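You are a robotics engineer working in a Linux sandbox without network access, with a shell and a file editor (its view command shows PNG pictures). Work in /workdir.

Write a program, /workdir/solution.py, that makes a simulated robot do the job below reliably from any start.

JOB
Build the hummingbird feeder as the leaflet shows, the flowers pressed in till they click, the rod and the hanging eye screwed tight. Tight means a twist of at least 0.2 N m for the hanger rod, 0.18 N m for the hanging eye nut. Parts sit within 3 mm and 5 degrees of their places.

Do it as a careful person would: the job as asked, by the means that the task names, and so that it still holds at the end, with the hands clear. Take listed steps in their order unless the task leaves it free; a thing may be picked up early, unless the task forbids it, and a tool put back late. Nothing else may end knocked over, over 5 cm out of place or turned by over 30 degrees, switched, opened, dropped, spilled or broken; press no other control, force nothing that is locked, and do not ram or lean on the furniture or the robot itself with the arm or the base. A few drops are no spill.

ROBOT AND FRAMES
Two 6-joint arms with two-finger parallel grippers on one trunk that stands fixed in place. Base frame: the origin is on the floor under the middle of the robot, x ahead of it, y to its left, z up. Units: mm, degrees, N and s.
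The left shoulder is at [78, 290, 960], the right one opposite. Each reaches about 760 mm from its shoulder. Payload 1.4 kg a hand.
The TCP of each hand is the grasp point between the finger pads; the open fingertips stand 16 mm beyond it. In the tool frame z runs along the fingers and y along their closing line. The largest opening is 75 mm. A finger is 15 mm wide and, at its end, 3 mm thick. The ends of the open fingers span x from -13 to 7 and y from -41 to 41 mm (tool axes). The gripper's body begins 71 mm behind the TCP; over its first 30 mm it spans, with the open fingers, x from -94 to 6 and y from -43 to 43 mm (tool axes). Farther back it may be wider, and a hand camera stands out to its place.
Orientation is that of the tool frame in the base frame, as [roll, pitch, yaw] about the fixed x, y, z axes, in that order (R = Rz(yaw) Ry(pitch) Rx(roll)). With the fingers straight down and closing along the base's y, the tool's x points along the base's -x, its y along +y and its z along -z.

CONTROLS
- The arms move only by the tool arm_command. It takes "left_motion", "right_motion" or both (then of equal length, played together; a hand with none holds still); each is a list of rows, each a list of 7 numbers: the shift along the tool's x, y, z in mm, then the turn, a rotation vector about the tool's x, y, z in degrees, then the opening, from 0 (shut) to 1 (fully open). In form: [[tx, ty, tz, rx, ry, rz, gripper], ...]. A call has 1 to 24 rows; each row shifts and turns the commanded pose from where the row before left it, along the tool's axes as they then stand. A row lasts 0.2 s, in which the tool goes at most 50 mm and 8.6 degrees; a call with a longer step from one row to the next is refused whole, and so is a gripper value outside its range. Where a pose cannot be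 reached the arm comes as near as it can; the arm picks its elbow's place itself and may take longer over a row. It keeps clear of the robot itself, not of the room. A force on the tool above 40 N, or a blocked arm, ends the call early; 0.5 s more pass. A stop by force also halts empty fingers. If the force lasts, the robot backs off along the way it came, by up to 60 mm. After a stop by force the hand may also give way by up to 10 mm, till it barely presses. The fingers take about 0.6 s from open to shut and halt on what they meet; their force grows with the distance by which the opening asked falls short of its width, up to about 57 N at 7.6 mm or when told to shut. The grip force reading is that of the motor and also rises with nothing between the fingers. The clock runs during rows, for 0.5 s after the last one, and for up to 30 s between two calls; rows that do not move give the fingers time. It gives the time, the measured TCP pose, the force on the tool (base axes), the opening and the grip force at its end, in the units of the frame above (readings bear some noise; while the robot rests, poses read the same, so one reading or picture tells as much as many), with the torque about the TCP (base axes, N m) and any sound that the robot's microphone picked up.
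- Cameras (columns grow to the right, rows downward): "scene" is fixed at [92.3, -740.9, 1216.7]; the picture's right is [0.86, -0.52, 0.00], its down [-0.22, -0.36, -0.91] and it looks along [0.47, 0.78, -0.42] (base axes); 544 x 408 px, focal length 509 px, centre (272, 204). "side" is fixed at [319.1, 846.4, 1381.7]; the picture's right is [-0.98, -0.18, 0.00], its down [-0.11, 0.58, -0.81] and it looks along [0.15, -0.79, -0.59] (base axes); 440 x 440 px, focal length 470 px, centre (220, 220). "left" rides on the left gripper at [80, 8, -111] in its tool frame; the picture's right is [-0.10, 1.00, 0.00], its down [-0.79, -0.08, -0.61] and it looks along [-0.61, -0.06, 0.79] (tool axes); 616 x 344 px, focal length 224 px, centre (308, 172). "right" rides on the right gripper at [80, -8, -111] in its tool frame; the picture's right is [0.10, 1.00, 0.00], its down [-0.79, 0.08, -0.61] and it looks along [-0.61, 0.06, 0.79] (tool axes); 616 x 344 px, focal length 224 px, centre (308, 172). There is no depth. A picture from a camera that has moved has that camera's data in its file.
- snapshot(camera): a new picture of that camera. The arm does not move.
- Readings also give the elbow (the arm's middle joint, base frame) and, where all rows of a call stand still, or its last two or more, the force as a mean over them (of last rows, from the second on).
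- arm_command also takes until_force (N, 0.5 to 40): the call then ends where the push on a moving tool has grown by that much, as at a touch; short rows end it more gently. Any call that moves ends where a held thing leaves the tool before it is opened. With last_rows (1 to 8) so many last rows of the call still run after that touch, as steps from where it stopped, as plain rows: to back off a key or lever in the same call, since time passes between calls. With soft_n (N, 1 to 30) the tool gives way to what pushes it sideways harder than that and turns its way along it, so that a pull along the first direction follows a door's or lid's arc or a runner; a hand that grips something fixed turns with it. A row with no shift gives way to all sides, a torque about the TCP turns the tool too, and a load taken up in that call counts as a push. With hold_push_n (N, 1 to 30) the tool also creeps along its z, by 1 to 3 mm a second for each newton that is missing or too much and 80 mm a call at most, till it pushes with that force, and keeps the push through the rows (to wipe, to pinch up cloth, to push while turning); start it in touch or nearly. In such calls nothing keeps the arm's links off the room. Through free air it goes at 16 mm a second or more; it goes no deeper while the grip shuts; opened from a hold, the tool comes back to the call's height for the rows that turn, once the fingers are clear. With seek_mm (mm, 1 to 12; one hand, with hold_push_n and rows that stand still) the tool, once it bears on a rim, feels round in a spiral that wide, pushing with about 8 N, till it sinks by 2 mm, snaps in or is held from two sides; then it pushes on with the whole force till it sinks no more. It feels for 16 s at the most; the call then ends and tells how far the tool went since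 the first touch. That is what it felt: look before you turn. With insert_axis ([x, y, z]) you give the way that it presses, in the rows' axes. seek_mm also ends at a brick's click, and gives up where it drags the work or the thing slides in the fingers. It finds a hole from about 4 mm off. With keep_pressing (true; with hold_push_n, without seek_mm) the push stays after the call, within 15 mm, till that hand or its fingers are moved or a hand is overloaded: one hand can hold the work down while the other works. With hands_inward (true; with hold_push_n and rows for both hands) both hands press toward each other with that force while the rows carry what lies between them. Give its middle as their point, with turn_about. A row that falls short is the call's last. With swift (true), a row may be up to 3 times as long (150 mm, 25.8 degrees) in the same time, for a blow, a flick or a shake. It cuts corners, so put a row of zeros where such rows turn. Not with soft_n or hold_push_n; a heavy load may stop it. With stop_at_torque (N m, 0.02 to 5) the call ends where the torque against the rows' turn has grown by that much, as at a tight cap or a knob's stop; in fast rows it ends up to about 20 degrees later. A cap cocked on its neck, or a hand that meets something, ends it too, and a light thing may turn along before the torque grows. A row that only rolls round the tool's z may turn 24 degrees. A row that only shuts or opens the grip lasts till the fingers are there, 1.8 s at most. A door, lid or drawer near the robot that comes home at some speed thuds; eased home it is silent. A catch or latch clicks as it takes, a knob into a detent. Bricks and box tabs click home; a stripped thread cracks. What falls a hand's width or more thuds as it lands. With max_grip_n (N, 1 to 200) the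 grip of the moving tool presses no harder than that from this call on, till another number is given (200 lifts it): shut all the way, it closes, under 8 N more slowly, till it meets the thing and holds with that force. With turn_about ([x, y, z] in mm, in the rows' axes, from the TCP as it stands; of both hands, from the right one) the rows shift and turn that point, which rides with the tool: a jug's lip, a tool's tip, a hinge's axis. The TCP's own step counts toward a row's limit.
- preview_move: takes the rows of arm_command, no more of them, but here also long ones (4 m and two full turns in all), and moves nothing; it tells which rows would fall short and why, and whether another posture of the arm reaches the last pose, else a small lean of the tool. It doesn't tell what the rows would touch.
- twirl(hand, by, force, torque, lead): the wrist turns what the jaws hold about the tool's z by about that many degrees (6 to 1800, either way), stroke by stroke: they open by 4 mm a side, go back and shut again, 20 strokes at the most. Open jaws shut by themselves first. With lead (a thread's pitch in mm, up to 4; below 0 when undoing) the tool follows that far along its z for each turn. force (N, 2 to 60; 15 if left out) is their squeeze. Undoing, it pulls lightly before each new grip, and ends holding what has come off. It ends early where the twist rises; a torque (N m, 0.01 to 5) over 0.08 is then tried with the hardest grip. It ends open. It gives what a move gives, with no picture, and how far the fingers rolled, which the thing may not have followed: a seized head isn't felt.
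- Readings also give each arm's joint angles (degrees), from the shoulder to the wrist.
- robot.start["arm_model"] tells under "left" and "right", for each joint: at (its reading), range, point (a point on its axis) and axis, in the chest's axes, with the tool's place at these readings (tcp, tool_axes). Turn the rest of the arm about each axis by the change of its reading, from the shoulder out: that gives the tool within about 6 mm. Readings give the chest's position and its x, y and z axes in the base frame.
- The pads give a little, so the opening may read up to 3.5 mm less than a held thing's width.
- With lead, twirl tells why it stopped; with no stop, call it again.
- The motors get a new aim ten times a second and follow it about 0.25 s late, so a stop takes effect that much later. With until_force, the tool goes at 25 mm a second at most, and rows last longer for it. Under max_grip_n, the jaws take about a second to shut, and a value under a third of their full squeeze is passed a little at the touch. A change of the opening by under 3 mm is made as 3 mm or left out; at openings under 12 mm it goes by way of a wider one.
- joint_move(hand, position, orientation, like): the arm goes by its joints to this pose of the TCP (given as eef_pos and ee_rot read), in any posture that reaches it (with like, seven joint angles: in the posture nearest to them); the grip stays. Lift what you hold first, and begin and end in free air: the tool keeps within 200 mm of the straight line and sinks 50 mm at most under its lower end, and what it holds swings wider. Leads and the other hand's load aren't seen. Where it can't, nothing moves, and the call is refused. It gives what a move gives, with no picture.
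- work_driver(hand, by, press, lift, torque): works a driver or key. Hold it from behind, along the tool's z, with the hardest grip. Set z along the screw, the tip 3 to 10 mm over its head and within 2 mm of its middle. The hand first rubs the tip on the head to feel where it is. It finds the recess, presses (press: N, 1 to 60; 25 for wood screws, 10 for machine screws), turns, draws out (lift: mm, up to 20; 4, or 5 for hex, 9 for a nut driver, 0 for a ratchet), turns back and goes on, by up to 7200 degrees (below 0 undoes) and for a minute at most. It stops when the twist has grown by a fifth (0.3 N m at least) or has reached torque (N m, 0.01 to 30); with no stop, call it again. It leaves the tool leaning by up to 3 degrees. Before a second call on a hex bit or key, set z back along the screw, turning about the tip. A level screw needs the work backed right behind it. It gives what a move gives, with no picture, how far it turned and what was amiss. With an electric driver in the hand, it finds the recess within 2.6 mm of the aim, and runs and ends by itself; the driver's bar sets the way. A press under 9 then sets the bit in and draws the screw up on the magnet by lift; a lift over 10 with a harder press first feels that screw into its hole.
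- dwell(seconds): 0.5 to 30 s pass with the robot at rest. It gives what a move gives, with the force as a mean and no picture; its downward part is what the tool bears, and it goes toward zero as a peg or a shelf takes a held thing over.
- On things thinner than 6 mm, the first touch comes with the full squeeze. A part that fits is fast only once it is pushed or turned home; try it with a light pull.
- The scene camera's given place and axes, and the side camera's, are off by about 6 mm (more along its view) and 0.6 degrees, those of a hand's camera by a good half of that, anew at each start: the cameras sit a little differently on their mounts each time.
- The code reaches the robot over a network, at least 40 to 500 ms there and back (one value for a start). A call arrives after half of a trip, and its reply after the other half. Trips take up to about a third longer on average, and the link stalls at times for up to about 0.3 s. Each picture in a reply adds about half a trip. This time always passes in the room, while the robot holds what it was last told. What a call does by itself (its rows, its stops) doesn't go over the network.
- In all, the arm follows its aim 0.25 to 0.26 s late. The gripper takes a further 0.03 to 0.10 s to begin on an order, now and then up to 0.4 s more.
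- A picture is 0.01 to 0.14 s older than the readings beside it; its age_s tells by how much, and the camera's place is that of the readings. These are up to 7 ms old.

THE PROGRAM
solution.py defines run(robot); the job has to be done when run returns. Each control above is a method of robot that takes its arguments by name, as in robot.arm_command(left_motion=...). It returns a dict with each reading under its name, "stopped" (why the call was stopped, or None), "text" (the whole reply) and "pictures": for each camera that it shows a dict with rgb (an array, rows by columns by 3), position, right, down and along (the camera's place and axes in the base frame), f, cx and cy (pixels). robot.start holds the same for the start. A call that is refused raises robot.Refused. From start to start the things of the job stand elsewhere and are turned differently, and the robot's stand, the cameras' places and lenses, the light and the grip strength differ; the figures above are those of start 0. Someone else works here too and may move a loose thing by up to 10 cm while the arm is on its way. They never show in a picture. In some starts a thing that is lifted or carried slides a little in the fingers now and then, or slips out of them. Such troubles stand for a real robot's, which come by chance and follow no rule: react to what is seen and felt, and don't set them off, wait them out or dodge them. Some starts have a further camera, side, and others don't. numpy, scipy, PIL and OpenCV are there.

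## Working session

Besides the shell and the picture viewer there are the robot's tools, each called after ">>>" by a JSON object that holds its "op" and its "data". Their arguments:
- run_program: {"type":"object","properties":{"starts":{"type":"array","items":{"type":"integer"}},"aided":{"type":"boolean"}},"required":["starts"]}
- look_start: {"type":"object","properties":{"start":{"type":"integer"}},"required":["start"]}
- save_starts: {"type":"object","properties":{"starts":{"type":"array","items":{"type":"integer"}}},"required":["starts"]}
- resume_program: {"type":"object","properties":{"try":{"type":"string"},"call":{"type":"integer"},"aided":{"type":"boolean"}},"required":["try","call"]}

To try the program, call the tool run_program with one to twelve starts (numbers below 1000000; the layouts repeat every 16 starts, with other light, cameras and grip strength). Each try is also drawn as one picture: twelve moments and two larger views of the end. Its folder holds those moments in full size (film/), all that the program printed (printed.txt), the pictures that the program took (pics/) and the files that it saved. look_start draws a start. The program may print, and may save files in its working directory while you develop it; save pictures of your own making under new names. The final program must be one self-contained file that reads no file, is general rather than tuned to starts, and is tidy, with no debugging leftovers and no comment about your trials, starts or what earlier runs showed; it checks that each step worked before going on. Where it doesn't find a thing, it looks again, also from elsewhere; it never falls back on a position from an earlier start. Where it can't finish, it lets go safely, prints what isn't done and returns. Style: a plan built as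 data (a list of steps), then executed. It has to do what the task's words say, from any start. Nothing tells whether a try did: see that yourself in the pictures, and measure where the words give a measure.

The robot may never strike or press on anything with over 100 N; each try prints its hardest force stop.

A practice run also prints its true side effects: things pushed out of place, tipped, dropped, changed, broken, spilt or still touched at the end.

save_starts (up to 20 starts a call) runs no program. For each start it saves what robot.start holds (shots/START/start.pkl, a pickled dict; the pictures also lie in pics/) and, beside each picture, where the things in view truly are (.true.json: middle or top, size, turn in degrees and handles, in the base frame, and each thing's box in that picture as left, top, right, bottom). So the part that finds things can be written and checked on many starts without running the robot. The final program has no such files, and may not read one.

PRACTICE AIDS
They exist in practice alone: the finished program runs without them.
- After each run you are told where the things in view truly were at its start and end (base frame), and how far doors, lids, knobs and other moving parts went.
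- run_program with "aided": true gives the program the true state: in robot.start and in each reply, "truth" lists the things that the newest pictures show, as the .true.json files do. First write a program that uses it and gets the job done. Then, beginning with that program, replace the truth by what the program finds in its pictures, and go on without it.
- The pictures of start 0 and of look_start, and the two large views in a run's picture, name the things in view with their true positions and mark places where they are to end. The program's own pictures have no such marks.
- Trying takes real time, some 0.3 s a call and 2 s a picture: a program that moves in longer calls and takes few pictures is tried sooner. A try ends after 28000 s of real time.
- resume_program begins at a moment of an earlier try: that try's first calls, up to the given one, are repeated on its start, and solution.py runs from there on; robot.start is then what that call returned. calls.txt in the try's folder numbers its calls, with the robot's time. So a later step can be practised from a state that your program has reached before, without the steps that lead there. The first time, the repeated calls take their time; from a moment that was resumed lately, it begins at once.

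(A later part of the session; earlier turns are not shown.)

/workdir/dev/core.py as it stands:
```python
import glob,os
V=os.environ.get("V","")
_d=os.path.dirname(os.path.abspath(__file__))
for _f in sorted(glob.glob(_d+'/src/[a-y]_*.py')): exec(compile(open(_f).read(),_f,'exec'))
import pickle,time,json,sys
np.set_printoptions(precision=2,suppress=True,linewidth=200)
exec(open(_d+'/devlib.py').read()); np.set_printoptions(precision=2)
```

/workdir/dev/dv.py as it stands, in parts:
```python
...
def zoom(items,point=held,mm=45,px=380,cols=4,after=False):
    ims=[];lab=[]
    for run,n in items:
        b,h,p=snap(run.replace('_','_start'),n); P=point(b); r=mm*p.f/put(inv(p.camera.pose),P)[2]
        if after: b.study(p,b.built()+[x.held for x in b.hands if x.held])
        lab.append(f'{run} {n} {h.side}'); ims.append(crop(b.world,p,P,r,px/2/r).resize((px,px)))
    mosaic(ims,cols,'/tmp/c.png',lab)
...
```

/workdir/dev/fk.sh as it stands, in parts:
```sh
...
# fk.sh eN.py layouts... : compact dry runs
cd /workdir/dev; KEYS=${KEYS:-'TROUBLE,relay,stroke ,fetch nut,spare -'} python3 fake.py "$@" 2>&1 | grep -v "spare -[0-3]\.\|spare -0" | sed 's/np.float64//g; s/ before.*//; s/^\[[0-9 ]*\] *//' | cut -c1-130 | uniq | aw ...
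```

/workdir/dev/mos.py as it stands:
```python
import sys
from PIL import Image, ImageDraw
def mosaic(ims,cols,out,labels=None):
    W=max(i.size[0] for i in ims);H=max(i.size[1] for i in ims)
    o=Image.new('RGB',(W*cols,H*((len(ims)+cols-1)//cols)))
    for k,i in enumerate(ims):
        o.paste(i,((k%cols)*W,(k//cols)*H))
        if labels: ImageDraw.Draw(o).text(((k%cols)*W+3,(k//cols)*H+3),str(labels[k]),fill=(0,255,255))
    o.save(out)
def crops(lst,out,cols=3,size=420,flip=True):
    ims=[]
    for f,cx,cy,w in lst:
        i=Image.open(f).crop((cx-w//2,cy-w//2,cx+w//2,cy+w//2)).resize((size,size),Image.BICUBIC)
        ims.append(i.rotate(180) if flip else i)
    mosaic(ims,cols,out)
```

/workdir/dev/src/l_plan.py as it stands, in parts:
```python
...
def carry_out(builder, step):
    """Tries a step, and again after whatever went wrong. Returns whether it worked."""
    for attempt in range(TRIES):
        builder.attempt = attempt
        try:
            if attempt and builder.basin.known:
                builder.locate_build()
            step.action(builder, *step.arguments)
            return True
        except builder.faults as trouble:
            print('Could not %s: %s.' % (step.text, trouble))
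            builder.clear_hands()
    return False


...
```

>>> {"op": "run_program", "data": {"starts": [200,201,202,203,204,205,206,207,208,209,210,211], "aided": true}}

```text
start 200: the program ran to its end; ended at 617 s after 413 calls; force stops 0; side effects: none; picture: runs/021_start200/film.png
truly, at the start (base frame, mm): nectar basin middle [478.0, 170.0, 778.0], turned -90.0 degrees; feeder cover middle [448.0, 470.0, 758.0], turned -80.0 degrees; perch ring middle [584.0, -70.0, 752.0], turned -39.0 degrees; feeder rain roof middle [679.0, 353.0, 766.0], turned -77.0 degrees; ant moat cup middle [413.0, 60.0, 758.0], turned -90.0 degrees; hanger rod middle [508.0, -220.0, 813.0], turned -90.0 degrees; hanging eye nut middle [413.0, -281.0, 747.0], turned -74.0 degrees; flower port middle [614.0, 185.0, 756.0], turned 8.0 degrees; flower port middle [362.0, 163.0, 747.0], turned 72.0 degrees; flower port middle [593.0, 237.0, 756.0], turned 5.0 degrees; flower port middle [360.0, 346.0, 747.0], turned -3.0 degrees
truly, at the end (base frame, mm): nectar basin middle [455.0, 176.0, 778.0], turned -96.0 degrees; feeder cover middle [456.0, 176.0, 787.0], turned -123.0 degrees; perch ring middle [456.0, 175.0, 791.0], turned 56.0 degrees; feeder rain roof middle [455.0, 176.0, 888.0], turned -175.0 degrees; ant moat cup middle [455.0, 176.0, 924.0], turned 172.0 degrees; hanger rod middle [455.0, 176.0, 877.0], turned 129.0 degrees; hanging eye nut middle [455.0, 176.0, 963.0], turned -41.0 degrees; flower port middle [614.0, 185.0, 756.0], turned 8.0 degrees; flower port middle [492.0, 151.0, 786.0], turned 56.0 degrees; flower port middle [593.0, 237.0, 756.0], turned 5.0 degrees; flower port middle [359.0, 364.0, 744.0], turned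 47.0 degrees
truly, parts that move: meter cupboard door turns from 0 (shut) to 105 (open) degrees: 0 at the start, 0 to 0 on the way, 0 at the end

start 201: the program ran to its end; ended at 506 s after 353 calls; force stops 0; side effects: none; picture: runs/021_start201/film.png
truly, at the start (base frame, mm): nectar basin middle [486.0, 74.0, 778.0], turned -90.0 degrees; feeder cover middle [456.0, 374.0, 758.0], turned -80.0 degrees; perch ring middle [476.0, -176.0, 752.0], turned -102.0 degrees; feeder rain roof middle [706.0, 252.0, 766.0], turned 31.0 degrees; ant moat cup middle [452.0, -29.0, 758.0], turned 1.0 degrees; hanger rod middle [516.0, -316.0, 813.0], turned -90.0 degrees; hanging eye nut middle [590.0, -339.0, 756.0], turned 153.0 degrees; flower port middle [382.0, 92.0, 756.0], turned -108.0 degrees; flower port middle [363.0, 238.0, 747.0], turned -78.0 degrees; flower port middle [553.0, 259.0, 756.0], turned -124.0 degrees; flower port middle [666.0, -39.0, 756.0], turned 67.0 degrees; feeder parts board middle [546.0, 74.0, 744.0], turned -90.0 degrees
truly, at the end (base frame, mm): nectar basin middle [444.0, 373.0, 778.0], turned -45.0 degrees; feeder cover middle [444.0, 373.0, 787.0], turned -50.0 degrees; perch ring middle [444.0, 374.0, 791.0], turned -49.0 degrees; feeder rain roof middle [444.0, 373.0, 888.0], turned -20.0 degrees; ant moat cup middle [443.0, 372.0, 924.0], turned -25.0 degrees; hanger rod middle [444.0, 373.0, 877.0], turned -86.0 degrees; hanging eye nut middle [444.0, 373.0, 963.0], turned 105.0 degrees; flower port middle [382.0, 92.0, 756.0], turned -108.0 degrees; flower port middle [363.0, 238.0, 747.0], turned -78.0 degrees; flower port middle [553.0, 259.0, 756.0], turned -124.0 degrees; flower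 port middle [666.0, -39.0, 756.0], turned 67.0 degrees
truly, parts that move: meter cupboard door turns from 0 (shut) to 105 (open) degrees: 0 at the start, 0 to 0 on the way, 0 at the end

start 202: the program ran to its end; ended at 585 s after 352 calls; force stops 0; side effects: none; picture: runs/021_start202/film.png
truly, at the start (base frame, mm): nectar basin middle [479.0, 215.0, 778.0], turned -90.0 degrees; feeder cover middle [451.0, 528.0, 758.0], turned 69.0 degrees; perch ring middle [448.0, -46.0, 752.0], turned 179.0 degrees; feeder rain roof middle [659.0, 358.0, 766.0], turned 66.0 degrees; ant moat cup middle [628.0, 161.0, 758.0], turned -164.0 degrees; hanger rod middle [511.0, -175.0, 813.0], turned -90.0 degrees; hanging eye nut middle [568.0, -218.0, 747.0], turned -177.0 degrees; flower port middle [578.0, 530.0, 756.0], turned 76.0 degrees; flower port middle [378.0, 234.0, 756.0], turned -21.0 degrees; flower port middle [524.0, 394.0, 756.0], turned 33.0 degrees; flower port middle [585.0, 60.0, 756.0], turned -177.0 degrees
truly, at the end (base frame, mm): nectar basin middle [470.0, 216.0, 778.0], turned -101.0 degrees; feeder cover middle [471.0, 216.0, 787.0], turned 19.0 degrees; perch ring middle [471.0, 216.0, 791.0], turned -161.0 degrees; feeder rain roof middle [470.0, 216.0, 888.0], turned -25.0 degrees; ant moat cup middle [470.0, 216.0, 924.0], turned 115.0 degrees; hanger rod middle [470.0, 216.0, 877.0], turned 120.0 degrees; hanging eye nut middle [470.0, 216.0, 963.0], turned 145.0 degrees; flower port middle [578.0, 530.0, 756.0], turned 76.0 degrees; flower port middle [378.0, 234.0, 756.0], turned -21.0 degrees; flower port middle [524.0, 394.0, 756.0], turned 33.0 degrees; flower port middle [585.0, 60.0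, 756.0], turned -177.0 degrees; feeder parts board middle [539.0, 216.0, 744.0], turned -90.0 degrees

start 203: the program ran to its end; ended at 848 s after 515 calls; force stops 0; side effects: none; picture: runs/021_start203/film.png
truly, at the start (base frame, mm): nectar basin middle [491.0, 180.0, 778.0], turned -99.0 degrees; feeder cover middle [441.0, 445.0, 758.0], turned -79.0 degrees; perch ring middle [602.0, -55.0, 752.0], turned -57.0 degrees; feeder rain roof middle [611.0, 397.0, 766.0], turned -89.0 degrees; ant moat cup middle [433.0, -67.0, 758.0], turned -6.0 degrees; hanger rod middle [511.0, -244.0, 813.0], turned -89.0 degrees; hanging eye nut middle [396.0, -260.0, 756.0], turned -9.0 degrees; flower port middle [611.0, 180.0, 756.0], turned 119.0 degrees; flower port middle [382.0, 229.0, 756.0], turned 1.0 degrees; flower port middle [616.0, 280.0, 756.0], turned -161.0 degrees; flower port middle [357.0, -43.0, 744.0], turned -159.0 degrees; feeder parts board middle [535.0, 146.0, 744.0], turned -89.0 degrees
truly, at the end (base frame, mm): nectar basin middle [433.0, 441.0, 778.0], turned -69.0 degrees; feeder cover middle [433.0, 442.0, 787.0], turned -90.0 degrees; perch ring middle [432.0, 442.0, 791.0], turned 0.0 degrees; feeder rain roof middle [537.0, 375.0, 791.0], turned -88.0 degrees; ant moat cup middle [433.0, 441.0, 902.0], turned -24.0 degrees; hanger rod middle [433.0, 441.0, 877.0], turned 157.0 degrees; hanging eye nut middle [433.0, 441.0, 963.0], turned -3.0 degrees; flower port middle [611.0, 180.0, 756.0], turned 119.0 degrees; flower port middle [389.0, 442.0, 786.0], turned -60.0 degrees; flower port middle [616.0, 280.0, 756.0], turned -161.0 degrees; flower port middle [357.0, -43.0, 743.0], turned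 -158.0 degrees
truly, parts that move: meter cupboard door turns from 0 (shut) to 105 (open) degrees: 0 at the start, 0 to 0 on the way, 0 at the end

start 204: the program ran to its end; ended at 973 s after 729 calls; force stops 0; side effects: none; picture: runs/021_start204/film.png
truly, at the start (base frame, mm): nectar basin middle [474.0, 179.0, 778.0], turned -91.0 degrees; feeder cover middle [451.0, 480.0, 758.0], turned -81.0 degrees; perch ring middle [459.0, -70.0, 752.0], turned -103.0 degrees; feeder rain roof middle [720.0, 426.0, 765.0], turned -141.0 degrees; ant moat cup middle [620.0, 33.0, 758.0], turned 75.0 degrees; hanger rod middle [496.0, -211.0, 813.0], turned -91.0 degrees; hanging eye nut middle [483.0, 85.0, 756.0], turned -169.0 degrees; flower port middle [590.0, 224.0, 756.0], turned 154.0 degrees; flower port middle [360.0, 202.0, 747.0], turned 113.0 degrees; flower port middle [640.0, 295.0, 756.0], turned 102.0 degrees; flower port middle [518.0, 358.0, 756.0], turned 121.0 degrees; feeder parts board middle [534.0, 178.0, 744.0], turned -91.0 degrees
truly, at the end (base frame, mm): nectar basin middle [463.0, 179.0, 778.0], turned -101.0 degrees; feeder cover middle [463.0, 178.0, 787.0], turned -160.0 degrees; perch ring middle [464.0, 178.0, 791.0], turned -69.0 degrees; feeder rain roof middle [464.0, 179.0, 888.0], turned 72.0 degrees; ant moat cup middle [470.0, -91.0, 758.0], turned 66.0 degrees; hanger rod middle [463.0, 179.0, 877.0], turned -146.0 degrees; hanging eye nut middle [463.0, 179.0, 963.0], turned -104.0 degrees; flower port middle [590.0, 224.0, 756.0], turned 154.0 degrees; flower port middle [360.0, 202.0, 747.0], turned 113.0 degrees; flower port middle [640.0, 295.0, 756.0], turned 102.0 degrees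; flower port middle [509.0, 360.0, 753.0], turned 126.0 degrees; feeder parts board middle [535.0, 178.0, 744.0], turned -91.0 degrees
truly, parts that move: meter cupboard door turns from 0 (shut) to 105 (open) degrees: 0 at the start, 0 to 0 on the way, 0 at the end

start 205: the program ran to its end; ended at 526 s after 319 calls; force stops 0; side effects: none; picture: runs/021_start205/film.png
truly, at the start (base frame, mm): nectar basin middle [499.0, 85.0, 778.0], turned -89.0 degrees; feeder cover middle [409.0, 343.0, 758.0], turned -83.0 degrees; perch ring middle [456.0, -216.0, 752.0], turned -102.0 degrees; feeder rain roof middle [659.0, 268.0, 766.0], turned 164.0 degrees; ant moat cup middle [401.0, -76.0, 758.0], turned -90.0 degrees; hanger rod middle [496.0, -356.0, 813.0], turned -90.0 degrees; hanging eye nut middle [453.0, -347.0, 756.0], turned -1.0 degrees; flower port middle [634.0, 75.0, 756.0], turned 44.0 degrees; flower port middle [395.0, 15.0, 756.0], turned 145.0 degrees; flower port middle [541.0, -71.0, 756.0], turned -128.0 degrees; flower port middle [481.0, -84.0, 756.0], turned 87.0 degrees; feeder parts board middle [526.0, 34.0, 744.0], turned -90.0 degrees
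truly, at the end (base frame, mm): nectar basin middle [414.0, 344.0, 778.0], turned -66.0 degrees; feeder cover middle [413.0, 344.0, 787.0], turned -81.0 degrees; perch ring middle [414.0, 345.0, 791.0], turned 9.0 degrees; feeder rain roof middle [413.0, 344.0, 888.0], turned 95.0 degrees; ant moat cup middle [413.0, 343.0, 924.0], turned -141.0 degrees; hanger rod middle [414.0, 344.0, 877.0], turned 162.0 degrees; hanging eye nut middle [414.0, 344.0, 963.0], turned -142.0 degrees; flower port middle [634.0, 75.0, 756.0], turned 44.0 degrees; flower port middle [395.0, 15.0, 756.0], turned 145.0 degrees; flower port middle [557.0, -58.0, 753.0], turned 174.0 degrees; flower port middle [481.0, -84.0, 756.0], turned 87.0 degrees
truly, parts that move: meter cupboard door turns from 0 (shut) to 105 (open) degrees: 0 at the start, 0 to 0 on the way, 0 at the end

start 206: the program ran to its end; ended at 733 s after 447 calls; force stops 0; side effects: none; picture: runs/021_start206/film.png
truly, at the start (base frame, mm): nectar basin middle [468.0, -18.0, 778.0], turned -69.0 degrees; feeder cover middle [448.0, 320.0, 758.0], turned -80.0 degrees; perch ring middle [468.0, -230.0, 752.0], turned -102.0 degrees; feeder rain roof middle [694.0, 240.0, 766.0], turned 9.0 degrees; ant moat cup middle [609.0, -23.0, 758.0], turned 145.0 degrees; hanger rod middle [508.0, -370.0, 813.0], turned -90.0 degrees; hanging eye nut middle [449.0, -412.0, 747.0], turned -178.0 degrees; flower port middle [605.0, 84.0, 756.0], turned 96.0 degrees; flower port middle [377.0, 181.0, 756.0], turned -153.0 degrees; flower port middle [511.0, 206.0, 756.0], turned -111.0 degrees; flower port middle [662.0, 106.0, 756.0], turned -127.0 degrees; feeder parts board middle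 [538.0, 20.0, 744.0], turned -90.0 degrees
truly, at the end (base frame, mm): nectar basin middle [480.0, 348.0, 778.0], turned -11.0 degrees; feeder cover middle [480.0, 347.0, 787.0], turned -76.0 degrees; perch ring middle [479.0, 348.0, 791.0], turned -76.0 degrees; feeder rain roof middle [480.0, 348.0, 888.0], turned -49.0 degrees; ant moat cup middle [479.0, 347.0, 924.0], turned 127.0 degrees; hanger rod middle [480.0, 348.0, 877.0], turned -174.0 degrees; hanging eye nut middle [480.0, 348.0, 963.0], turned -176.0 degrees; flower port middle [605.0, 84.0, 756.0], turned 96.0 degrees; flower port middle [441.0, 345.0, 795.0], turned 81.0 degrees; flower port middle [511.0, 206.0, 756.0], turned -111.0 degrees; flower port middle [662.0, 106.0, 756.0], turned -127.0 degrees
truly, parts that move: meter cupboard door turns from 0 (shut) to 105 (open) degrees: 0 at the start, 0 to 0 on the way, 0 at the end

start 207: the program ran to its end; ended at 590 s after 342 calls; force stops 0; side effects: none; picture: runs/021_start207/film.png
truly, at the start (base frame, mm): nectar basin middle [518.0, 234.0, 778.0], turned 3.0 degrees; feeder cover middle [438.0, 504.0, 758.0], turned -78.0 degrees; perch ring middle [493.0, -49.0, 752.0], turned 1.0 degrees; feeder rain roof middle [681.0, 466.0, 766.0], turned 40.0 degrees; ant moat cup middle [500.0, 91.0, 758.0], turned -167.0 degrees; hanger rod middle [518.0, -183.0, 813.0], turned -88.0 degrees; hanging eye nut middle [354.0, -94.0, 743.0], turned -71.0 degrees; flower port middle [415.0, 194.0, 756.0], turned -19.0 degrees; flower port middle [631.0, 161.0, 756.0], turned -6.0 degrees; flower port middle [656.0, 333.0, 756.0], turned 177.0 degrees; flower port middle [585.0, 90.0, 756.0], turned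 -78.0 degrees; feeder parts board middle [537.0, 207.0, 744.0], turned -88.0 degrees
truly, at the end (base frame, mm): nectar basin middle [433.0, 496.0, 778.0], turned 34.0 degrees; feeder cover middle [433.0, 496.0, 787.0], turned -88.0 degrees; perch ring middle [433.0, 495.0, 791.0], turned 92.0 degrees; feeder rain roof middle [433.0, 496.0, 888.0], turned -13.0 degrees; ant moat cup middle [433.0, 495.0, 924.0], turned 163.0 degrees; hanger rod middle [433.0, 496.0, 877.0], turned 162.0 degrees; hanging eye nut middle [433.0, 496.0, 963.0], turned 42.0 degrees; flower port middle [415.0, 194.0, 756.0], turned -19.0 degrees; flower port middle [631.0, 161.0, 756.0], turned -6.0 degrees; flower port middle [612.0, 264.0, 756.0], turned 98.0 degrees; flower port middle [585.0, 90.0, 756.0], turned -78.0 degrees; feeder parts board middle [537.0, 207.0, 744.0], turned -88.0 degrees
truly, parts that move: meter cupboard door turns from 0 (shut) to 105 (open) degrees: 0 at the start, 0 to 0 on the way, 0 at the end

start 208: the program ran to its end; ended at 742 s after 375 calls; force stops 0; side effects: none; picture: runs/021_start208/film.png
truly, at the start (base frame, mm): nectar basin middle [568.0, 35.0, 778.0], turned 52.0 degrees; feeder cover middle [452.0, 370.0, 758.0], turned -79.0 degrees; perch ring middle [481.0, -180.0, 752.0], turned -101.0 degrees; feeder rain roof middle [623.0, 322.0, 766.0], turned -89.0 degrees; ant moat cup middle [431.0, 82.0, 758.0], turned -99.0 degrees; hanger rod middle [523.0, -319.0, 813.0], turned -89.0 degrees; hanging eye nut middle [393.0, -324.0, 756.0], turned 82.0 degrees; flower port middle [397.0, 155.0, 756.0], turned 115.0 degrees; flower port middle [393.0, -7.0, 756.0], turned -157.0 degrees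; flower port middle [358.0, 48.0, 747.0], turned -88.0 degrees; flower port middle [652.0, 209.0, 756.0], turned -156.0 degrees; feeder parts board middle [547.0, 71.0, 744.0], turned -89.0 degrees
truly, at the end (base frame, mm): nectar basin middle [445.0, 369.0, 778.0], turned 95.0 degrees; feeder cover middle [446.0, 369.0, 787.0], turned -77.0 degrees; perch ring middle [445.0, 369.0, 791.0], turned -77.0 degrees; feeder rain roof middle [446.0, 368.0, 888.0], turned 169.0 degrees; ant moat cup middle [444.0, 368.0, 924.0], turned 119.0 degrees; hanger rod middle [445.0, 369.0, 877.0], turned 134.0 degrees; hanging eye nut middle [445.0, 369.0, 963.0], turned 110.0 degrees; flower port middle [397.0, 155.0, 756.0], turned 115.0 degrees; flower port middle [393.0, -7.0, 756.0], turned -157.0 degrees; flower port middle [358.0, 48.0, 747.0], turned -88.0 degrees; flower port middle [652.0, 209.0, 756.0], turned -156.0 degrees
truly, parts that move: meter cupboard door turns from 0 (shut) to 105 (open) degrees: 0 at the start, 0 to 0 on the way, 0 at the end

start 209: the program ran to its end; ended at 748 s after 419 calls; force stops 0; side effects: feeder flower1 on the floor; picture: runs/021_start209/film.png
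truly, at the start (base frame, mm): nectar basin middle [437.0, 224.0, 778.0], turned -90.0 degrees; feeder cover middle [409.0, 525.0, 758.0], turned -80.0 degrees; perch ring middle [412.0, 40.0, 752.0], turned 97.0 degrees; feeder rain roof middle [625.0, 478.0, 766.0], turned 94.0 degrees; ant moat cup middle [595.0, 78.0, 758.0], turned -19.0 degrees; hanger rod middle [465.0, -166.0, 813.0], turned -90.0 degrees; hanging eye nut middle [533.0, -198.0, 756.0], turned -107.0 degrees; flower port middle [600.0, 199.0, 756.0], turned 43.0 degrees; flower port middle [312.0, 304.0, 747.0], turned -179.0 degrees; flower port middle [552.0, 320.0, 756.0], turned 24.0 degrees; flower port middle [639.0, 263.0, 756.0], turned 163.0 degrees; feeder parts board middle [497.0, 224.0, 744.0], turned -90.0 degrees
truly, at the end (base frame, mm): nectar basin middle [433.0, 226.0, 778.0], turned -108.0 degrees; feeder cover middle [434.0, 225.0, 787.0], turned -135.0 degrees; perch ring middle [434.0, 226.0, 791.0], turned 135.0 degrees; feeder rain roof middle [434.0, 225.0, 888.0], turned -28.0 degrees; ant moat cup middle [433.0, 226.0, 924.0], turned -114.0 degrees; hanger rod middle [433.0, 226.0, 877.0], turned 111.0 degrees; hanging eye nut middle [433.0, 226.0, 963.0], turned 171.0 degrees; flower port middle [600.0, 199.0, 756.0], turned 43.0 degrees; flower port middle [552.0, -121.0, 9.0], turned -129.0 degrees; flower port middle [552.0, 320.0, 756.0], turned 24.0 degrees; flower port middle [639.0, 263.0, 756.0], turned 163.0 degrees; feeder parts board middle [497.0, 224.0, 744.0], turned -90.0 degrees
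truly, parts that move: meter cupboard door turns from 0 (shut) to 105 (open) degrees: 0 at the start, 0 to 0 on the way, 0 at the end

start 210: the program ran to its end; ended at 293 s after 152 calls; force stops 0; side effects: none; picture: runs/021_start210/film.png
truly, at the start (base frame, mm): nectar basin middle [476.0, 197.0, 778.0], turned -156.0 degrees; feeder cover middle [450.0, 481.0, 758.0], turned -79.0 degrees; perch ring middle [559.0, -58.0, 752.0], turned -170.0 degrees; feeder rain roof middle [621.0, 432.0, 766.0], turned -89.0 degrees; ant moat cup middle [406.0, 5.0, 758.0], turned 55.0 degrees; hanger rod middle [517.0, -209.0, 813.0], turned -89.0 degrees; hanging eye nut middle [398.0, -214.0, 756.0], turned -170.0 degrees; flower port middle [354.0, 240.0, 747.0], turned -33.0 degrees; flower port middle [357.0, 145.0, 747.0], turned 89.0 degrees; flower port middle [646.0, 307.0, 756.0], turned -170.0 degrees; flower port middle [600.0, 190.0, 756.0], turned 50.0 degrees; feeder parts board middle [543.0, 182.0, 744.0], turned -89.0 degrees
truly, at the end (base frame, mm): nectar basin middle [477.0, 196.0, 778.0], turned -156.0 degrees; feeder cover middle [478.0, 196.0, 787.0], turned -119.0 degrees; perch ring middle [478.0, 195.0, 791.0], turned -119.0 degrees; feeder rain roof middle [621.0, 432.0, 766.0], turned -89.0 degrees; ant moat cup middle [406.0, 5.0, 758.0], turned 55.0 degrees; hanger rod middle [613.0, 33.0, 756.0], turned -14.0 degrees; hanging eye nut middle [398.0, -214.0, 756.0], turned -170.0 degrees; flower port middle [354.0, 240.0, 747.0], turned -33.0 degrees; flower port middle [357.0, 145.0, 747.0], turned 89.0 degrees; flower port middle [646.0, 307.0, 756.0], turned -170.0 degrees; flower port middle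 [600.0, 190.0, 756.0], turned 50.0 degrees

start 211: the program ran to its end; ended at 585 s after 372 calls; force stops 0; side effects: none; picture: runs/021_start211/film.png
truly, at the start (base frame, mm): nectar basin middle [475.0, 63.0, 778.0], turned 177.0 degrees; feeder cover middle [448.0, 320.0, 758.0], turned -80.0 degrees; perch ring middle [468.0, -230.0, 752.0], turned -102.0 degrees; feeder rain roof middle [657.0, 137.0, 766.0], turned 72.0 degrees; ant moat cup middle [621.0, -136.0, 758.0], turned 76.0 degrees; hanger rod middle [508.0, -370.0, 813.0], turned -90.0 degrees; hanging eye nut middle [375.0, -401.0, 756.0], turned 124.0 degrees; flower port middle [355.0, 175.0, 743.0], turned -131.0 degrees; flower port middle [380.0, -62.0, 756.0], turned 59.0 degrees; flower port middle [468.0, 200.0, 756.0], turned -90.0 degrees; flower port middle [675.0, 1.0, 756.0], turned -12.0 degrees; feeder parts board middle [538.0, 20.0, 744.0], turned -90.0 degrees
truly, at the end (base frame, mm): nectar basin middle [431.0, 320.0, 778.0], turned -158.0 degrees; feeder cover middle [431.0, 320.0, 787.0], turned -96.0 degrees; perch ring middle [432.0, 320.0, 791.0], turned -6.0 degrees; feeder rain roof middle [431.0, 319.0, 888.0], turned 50.0 degrees; ant moat cup middle [430.0, 320.0, 924.0], turned 90.0 degrees; hanger rod middle [431.0, 320.0, 877.0], turned 179.0 degrees; hanging eye nut middle [431.0, 320.0, 963.0], turned 20.0 degrees; flower port middle [355.0, 175.0, 743.0], turned -131.0 degrees; flower port middle [380.0, -62.0, 756.0], turned 59.0 degrees; flower port middle [468.0, 200.0, 756.0], turned -90.0 degrees; flower port middle [675.0, 1.0, 756.0], turned -12.0 degrees
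truly, parts that move: meter cupboard door turns from 0 (shut) to 105 (open) degrees: 0 at the start, 0 to 0 on the way, 0 at the end
```

```bash
cd /workdir/runs; for s in 200 201 202 203 204 205 206 207 208 209 210 211; do echo "== $s $(tail -1 021_start$s/log.txt | cut -c1-100)"; grep -E 'TROUBLE|STOPPED|Error|DROPPED|STEP.*False' 021_start$s/log.txt | grep -v 'slipped out' | sed 's/np.float64//g; s/\.0\b//g; s/Could not//' | cut -c1-210; done; ls 021_start200
```

```text
== 200 [413 617] DONE
[106 147] DROPPED flower row 3 tcp [400.4, 261.2, 876.5] [([614, 185, 756], 0), ([362, 163, 747], 0), ([593, 237, 756], 0), ([360, 364, 744], 61)] basin [[475, 170, 778]]
[274 378] DROPPED cup row 5 tcp [405.4, 129.2, 1036.4] [([399, 75, 758], 0)] basin [[467, 175, 778]]
[327 471] DROPPED nut row 3 tcp [464, -213.5, 817.3] [([419, -308, 743], 112)] basin [[467, 175, 778]]
== 201 [353 506] DONE
[94 128] DROPPED basin row 4 tcp [477.7, 281.8, 878] [([482, 167, 786], 9)] basin [[482, 167, 786]]
[135 197] DROPPED rod row 6 tcp [477, 33.1, 912.7] [([504, -37, 756], 91)] basin [[451, 367, 778]]
[221 320] DROPPED roof row 3 tcp [632.3, 36.6, 855] [([695, 202, 766], 0)] basin [[446, 372, 778]]
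== 202 [352 584] DONE
[57 106] DROPPED cup row 3 tcp [596.7, 273.2, 860.5] [([622, 162, 758], 0)] basin [[477, 215, 778]]
[94 178] DROPPED ring row 4 tcp [480.5, 162, 869] [([472, 41, 752], 0)] basin [[477, 215, 778]]
[281 467] DROPPED nut row 4 tcp [454.6, -100.8, 840.5] [([480, -157, 755], 98)] basin [[476, 216, 778]]
== 203 [515 848] DONE
[98 151] DROPPED flower row 4 tcp [389.4, 374.3, 878.4] [([611, 180, 756], 0), ([397, 302, 762], 61), ([616, 280, 756], 0), ([357, -43, 744], 61)] basin [[446, 447, 778]]
[223 347] DROPPED roof row 6 tcp [447.1, 389.4, 1063.7] [([538, 378, 792], 22)] basin [[442, 445, 778]]
[251 397] TROUBLE  slide the rain roof onto the rod: the roof is nowhere to be seen. 
[279 444] TROUBLE  slide the rain roof onto the rod: the roof is nowhere to be seen. 
[307 490] TROUBLE  slide the rain roof onto the rod: the roof is nowhere to be seen. 
[311 499] STEP slide the rain roof onto the rod False
[328 533] DROPPED cup row 6 tcp [499.1, 273.6, 954.6] [([513, 128, 758], 0)] basin [[442, 445, 778]]
[371 594] TROUBLE  slide the ant moat onto the rod: the cup is not on its seat. 
[406 655] TROUBLE  slide the ant moat onto the rod: the cup is nowhere to be seen. 
[439 712] TROUBLE  slide the ant moat onto the rod: the cup is nowhere to be seen. 
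[443 720] STEP slide the ant moat onto the rod False
== 204 [729 973] DONE
[22 44] DROPPED cover row 5 tcp [465.3, 253.4, 904.5] [([470, 375, 770], 11)] basin [[474, 179, 778]]
[119 193] DROPPED rod row 5 tcp [592.7, 53.2, 963.9] [([535, -14, 756], 91)] basin [[472, 180, 778]]
[239 391] DROPPED cup row 6 tcp [473.9, -31.8, 826] [([526, -7, 758], 0)] basin [[471, 183, 778]]
[394 551] TROUBLE  slide the ant moat onto the rod: the cup does not go in. 
[505 683] TROUBLE  slide the ant moat onto the rod: the cup does not go in. 
[525 721] TROUBLE  slide the ant moat onto the rod: the cup is not where it was. 
[529 730] STEP slide the ant moat onto the rod False
== 205 [319 526] DONE
[52 96] DROPPED ring row 5 tcp [494.9, -61.2, 882.4] [([489, -143, 764], 8)] basin [[499, 86, 778]]
[176 284] DROPPED roof row 6 tcp [523.4, 307.3, 1016.8] [([583, 286, 766], 0)] basin [[420, 344, 778]]
[257 421] DROPPED nut row 5 tcp [458.6, -236.9, 854.5] [([429, -300, 757], 87)] basin [[420, 344, 778]]
== 206 [447 733] DONE
[15 32] TROUBLE  put the cover on the basin: the cover is not where it was. 
[110 182] DROPPED flower row 5 tcp [449.2, 337.4, 836.7] [([605, 84, 756], 0), ([453, 347, 795], 180), ([511, 206, 756], 0), ([662, 106, 756], 0)] basin [[492, 348, 778]]
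[143 239] TROUBLE  press in flower 1: the flower is nowhere to be seen. 
[176 298] TROUBLE  press in flower 1: the flower is nowhere to be seen. 
[209 356] TROUBLE  press in flower 1: the flower is nowhere to be seen. 
[213 364] STEP press in flower 1 False
[334 547] DROPPED cup row 6 tcp [457.2, -4.7, 810.3] [([513, -21, 758], 0)] basin [[486, 349, 778]]
[381 628] DROPPED nut row 5 tcp [464.8, -104.2, 842.5] [([483, -239, 752], 112)] basin [[486, 349, 778]]
== 207 [342 590] DONE
[94 149] DROPPED basin row 3 tcp [477.2, 375.6, 908.3] [([497, 253, 778], 0)] basin [[497, 253, 778]]
[133 224] DROPPED rod row 4 tcp [565.3, -22, 921.6] [([527, -118, 814], 0)] basin [[443, 502, 778]]
[207 356] DROPPED roof row 4 tcp [646.5, 215, 877.5] [([675, 403, 766], 0)] basin [[441, 500, 778]]
== 208 [375 742] DONE
[55 109] DROPPED ring row 6 tcp [545.7, -51.1, 893.4] [([538, -116, 752], 0)] basin [[568, 35, 778]]
[222 418] DROPPED cup row 6 tcp [430.3, 334.3, 1021.1] [([467, 251, 767], 0)] basin [[451, 369, 778]]
[266 499] TROUBLE  start the hanging eye on its thread: the nut is not where it was. 
[284 539] DROPPED nut row 6 tcp [525.4, -22.8, 833.9] [([506, -179, 752], 112)] basin [[451, 369, 778]]
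[314 620] STOPPED stopped in row 9 (right hand): the held thing left the tool; the commanded pose is now the measured one
== 209 [419 748] DONE
[96 161] DROPPED flower row 5 tcp [391.4, 247.2, 853.6] [([600, 199, 756], 0), ([523, -120, 9], 61), ([552, 320, 756], 0), ([639, 263, 756], 0)] basin [[439, 224, 778]]
[128 223] TROUBLE  press in flower 1: the flower is nowhere to be seen. 
[159 281] TROUBLE  press in flower 1: the flower is nowhere to be seen. 
[188 335] TROUBLE  press in flower 1: the flower is nowhere to be seen. 
[192 345] STEP press in flower 1 False
[269 473] DROPPED roof row 4 tcp [558.8, 369.4, 965.3] [([603, 449, 766], 0)] basin [[438, 226, 778]]
[321 573] DROPPED cup row 5 tcp [545.9, 103.4, 1024.8] [([579, 84, 758], 0)] basin [[439, 226, 778]]
== 210 [152 293] STEP start the hanger rod on its thread False
[23 54] DROPPED cover row 4 tcp [477.3, 293.3, 874.4] [([474, 404, 763], 5)] basin [[476, 197, 778]]
[124 222] DROPPED rod row 5 tcp [636.9, 134.7, 922.1] [([613, 33, 756], 91)] basin [[477, 196, 778]]
[132 237] TROUBLE  start the hanger rod on its thread: no hand gets the rod to its seat. 
[140 259] TROUBLE  start the hanger rod on its thread: no hand gets the rod to its seat. 
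[148 279] TROUBLE  start the hanger rod on its thread: no hand gets the rod to its seat. 
[152 293] STEP start the hanger rod on its thread False
== 211 [372 585] DONE
[50 89] DROPPED ring row 3 tcp [492.6, -98.7, 850.2] [([487, -205, 752], 0)] basin [[474, 63, 778]]
[195 305] DROPPED roof row 4 tcp [584, 198.8, 969] [([628, 143, 766], 0)] basin [[438, 322, 778]]
[293 461] DROPPED nut row 3 tcp [451.3, -282.2, 815.7] [([403, -391, 752], 112)] basin [[438, 322, 778]]
calls.txt
ck_0.pkl
ck_1.pkl
ck_10.pkl
ck_12.pkl
ck_13.pkl
ck_14.pkl
ck_2.pkl
ck_3.pkl
ck_4.pkl
ck_5.pkl
ck_6.pkl
film
film.png
log.pkl
log.txt
log1.pkl
log2.pkl
log3.pkl
log4.pkl
log5.pkl
pics
printed.txt
solution.py
trouble106.pkl
trouble274.pkl
trouble327.pkl
```

```bash
cd /workdir/dev; ./lg 021_204 195 400 150 | head -120
```

```text
196 confirm roof 0.98 [456.1,-70.3,744.7] 0.15
196 fetch roof [456.8,-71.1,742.8] ('left',(1.5),23)
205 took roof 27.1 [0.9,-0.2,-0.3,0.3,0.4,-0.1]
212 aim 8.36 [-0.4,-1.7,-0.0] tilt 0.32
215 aim 8.6 [0.6,0.2,-0.0] tilt 0.78
218 dipped -7.82 aside 1.44 tilt 2.83
219 lower 34.42 0.5
220 lower 20.12 0.29
221 lower 3.08 0.62
222 lower 0.15 0.26
226 released True -0.43 0.36 0.28 0.01 True
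226 CHECKPOINT 12
226 STEP slide the rain roof onto the rod True
229 confirm cup 0.77 [621.3,32.4,742.9] 0.12
229 fetch cup [621.4,32.4,742.9] ('left',(13.1),38)
229 relay cup left 3.3 0.42 [425.5,-38.6,743.5] True
229 move left [586.4,32.3,802.2] 37.38 spare -2.53 0
237 took cup 52.8 [1.9,-0.2,-0.1,0.1,0.3,-0.2]
239 DROPPED cup row 6 tcp [473.9,-31.8,826.0] [([526.0,-7.0,758.0],0)] basin [[471.0,183.0,778.0]]
239 TROUBLE Could not slide the ant moat onto the rod: the cup slipped out. 
247 confirm cup 1.0 [527.0,-8.2,742.7] 0.54
247 fetch cup [526.4,-8.3,742.5] ('left',(0.9),23)
248 move left [506.9,3.0,808.9] 22.52 spare -1.23 0
260 took cup 51.4 [1.9,0.1,0.2,0.3,0.2,0.2]
267 aim 8.26 [-0.9,0.1,0.0] tilt 0.55
270 aim 7.76 [5.5,1.3,-0.2] tilt 1.19
273 aim 8.22 [-0.8,-4.3,-0.0] tilt 0.62
276 aim 8.25 [-1.0,-0.8,0.0] tilt 0.49
279 aim 8.25 [0.0,-0.2,-0.0] tilt 1.45
282 dipped -0.57 aside 1.68 tilt 2.04
285 nudged -0.35 aside 2.29 tilt 1.82
289 aim 8.27 [-1.2,-3.8,0.0] tilt 0.13
292 aim 6.86 [-0.9,-1.1,0.0] tilt 1.19
295 aim 6.89 [1.1,-0.1,-0.0] tilt 1.86
298 aim 7.16 [1.2,0.1,-0.0] tilt 1.7
301 aim 7.63 [-1.2,0.7,0.0] tilt 1.45
304 aim 7.59 [-0.7,0.3,0.0] tilt 1.35
307 dipped -0.51 aside 1.15 tilt 1.75
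310 nudged -0.29 aside 1.53 tilt 1.76
314 aim 8.63 [0.5,1.6,0.0] tilt 0.5
317 aim 8.04 [-1.5,-3.2,0.0] tilt 1.27
320 aim 7.29 [2.2,0.0,-0.1] tilt 0.65
323 aim 7.42 [1.9,0.2,-0.1] tilt 0.78
326 aim 8.12 [-2.4,-0.8,0.1] tilt 0.72
329 aim 7.7 [0.4,0.1,-0.0] tilt 0.21
332 dipped -0.82 aside 1.25 tilt 1.32
335 nudged -0.67 aside 1.53 tilt 1.29
339 aim 7.53 [-0.2,1.3,0.0] tilt 0.3
342 aim 7.15 [1.5,-1.0,-0.1] tilt 0.75
345 aim 7.51 [0.0,-0.5,-0.0] tilt 0.33
348 dipped -0.5 aside 1.63 tilt 1.22
351 nudged -0.39 aside 1.77 tilt 1.23
355 aim 7.76 [-0.4,-0.6,0.0] tilt 0.45
358 dipped -0.85 aside 0.55 tilt 1.36
361 nudged -0.67 aside 0.51 tilt 1.37
365 aim 8.07 [0.6,-0.2,-0.0] tilt 0.3
368 dipped -0.81 aside 0.77 tilt 1.32
371 nudged -0.62 aside 0.59 tilt 1.28
375 aim 9.23 [-0.6,-2.2,-0.0] tilt 0.2
378 aim 9.44 [-0.9,0.3,0.0] tilt 0.58
381 aim 7.49 [2.8,-0.3,-0.1] tilt 0.98
384 aim 7.98 [1.2,-0.4,-0.0] tilt 0.59
387 aim 8.47 [-0.3,0.1,0.0] tilt 0.48
390 dipped -0.75 aside 2.3 tilt 1.17
393 nudged -0.62 aside 2.4 tilt 1.23
394 TROUBLE Could not slide the ant moat onto the rod: the cup does not go in. 
```

```bash
cd /workdir/dev; Q=1 ./lg 021_204 260 286 150 | grep -v "study .* \(ring\|cover\)" | head -70; rm -f /tmp/c.png; python3 - <<'E'
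from dv import *
zoom([('021_204',n) for n in (266,267,269,270,272,273,281,282)],mm=55,px=380,cols=4,after=True)
E
```

```text
260 . study left cup 0.66
260 took cup 51.4 [1.9,0.1,0.2,0.3,0.2,0.2]
260 . move left [468.9,182.1,988.9] 22.85 spare 2.0 0
261 . move right [420.5,73.0,932.5] 60.0 spare 31.19 0
264 . study left roof 0.98
264 . study left rod 0.5
264 . study right roof 0.88
264 . study right rod 0.67
264 . study left cup 0.69
264 . study right cup 0.87
267 . study left roof 1.0
267 . study left rod 0.58
267 . study right roof 0.88
267 . study right rod 0.65
267 . study left cup 0.68
267 . study right cup 0.87
267 aim 8.26 [-0.9,0.1,0.0] tilt 0.55
268 . trim [0.0,-0.0,0.0,0.2,0.0,0.0] [0.03,-0.49,0.71,0.52,0.18,0.0]
270 . study left roof 0.99
270 . study left rod 0.0
270 . study right roof 0.92
270 . study right rod 0.65
270 . study left cup 0.69
270 . study right cup 0.86
270 aim 7.76 [5.5,1.3,-0.2] tilt 1.19
271 . trim [0.0,0.0,0.0,-1.07,0.86,0.0] [-0.05,-0.06,0.11,-1.02,0.93,-0.2]
273 . study left roof 1.0
273 . study left rod 0.64
273 . study right roof 0.9
273 . study right rod 0.66
273 . study left cup 0.69
273 . study right cup 0.86
273 aim 8.22 [-0.8,-4.3,-0.0] tilt 0.62
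274 . trim [0.0,-0.0,0.0,-0.09,-1.32,0.0] [0.01,-0.08,0.19,-0.45,-1.01,0.01]
276 . study left roof 1.0
276 . study left rod 0.55
276 . study right roof 0.9
276 . study right rod 0.69
276 . study left cup 0.68
276 . study right cup 0.86
276 aim 8.25 [-1.0,-0.8,0.0] tilt 0.49
277 . trim [0.0,-0.0,0.0,0.16,0.0,1.25] [-0.02,-0.05,-0.02,0.25,-0.41,1.09]
279 . study left roof 0.99
279 . study left rod 0.59
279 . study right roof 0.85
279 . study right rod 0.71
279 . study left cup 0.69
279 . study right cup 0.87
279 aim 8.25 [0.0,-0.2,-0.0] tilt 1.45
282 . study left roof 1.0
282 . study left rod 0.0
282 . study right roof 0.87
282 . study right rod 0.72
282 . study left cup 0.7
282 . study right cup 0.86
282 dipped -0.57 aside 1.68 tilt 2.04
285 . study left roof 1.0
285 . study left rod 0.0
285 . study right roof 0.92
285 . study right rod 0.74
285 . study left cup 0.7
285 . study right cup 0.85
285 nudged -0.35 aside 2.29 tilt 1.82
```

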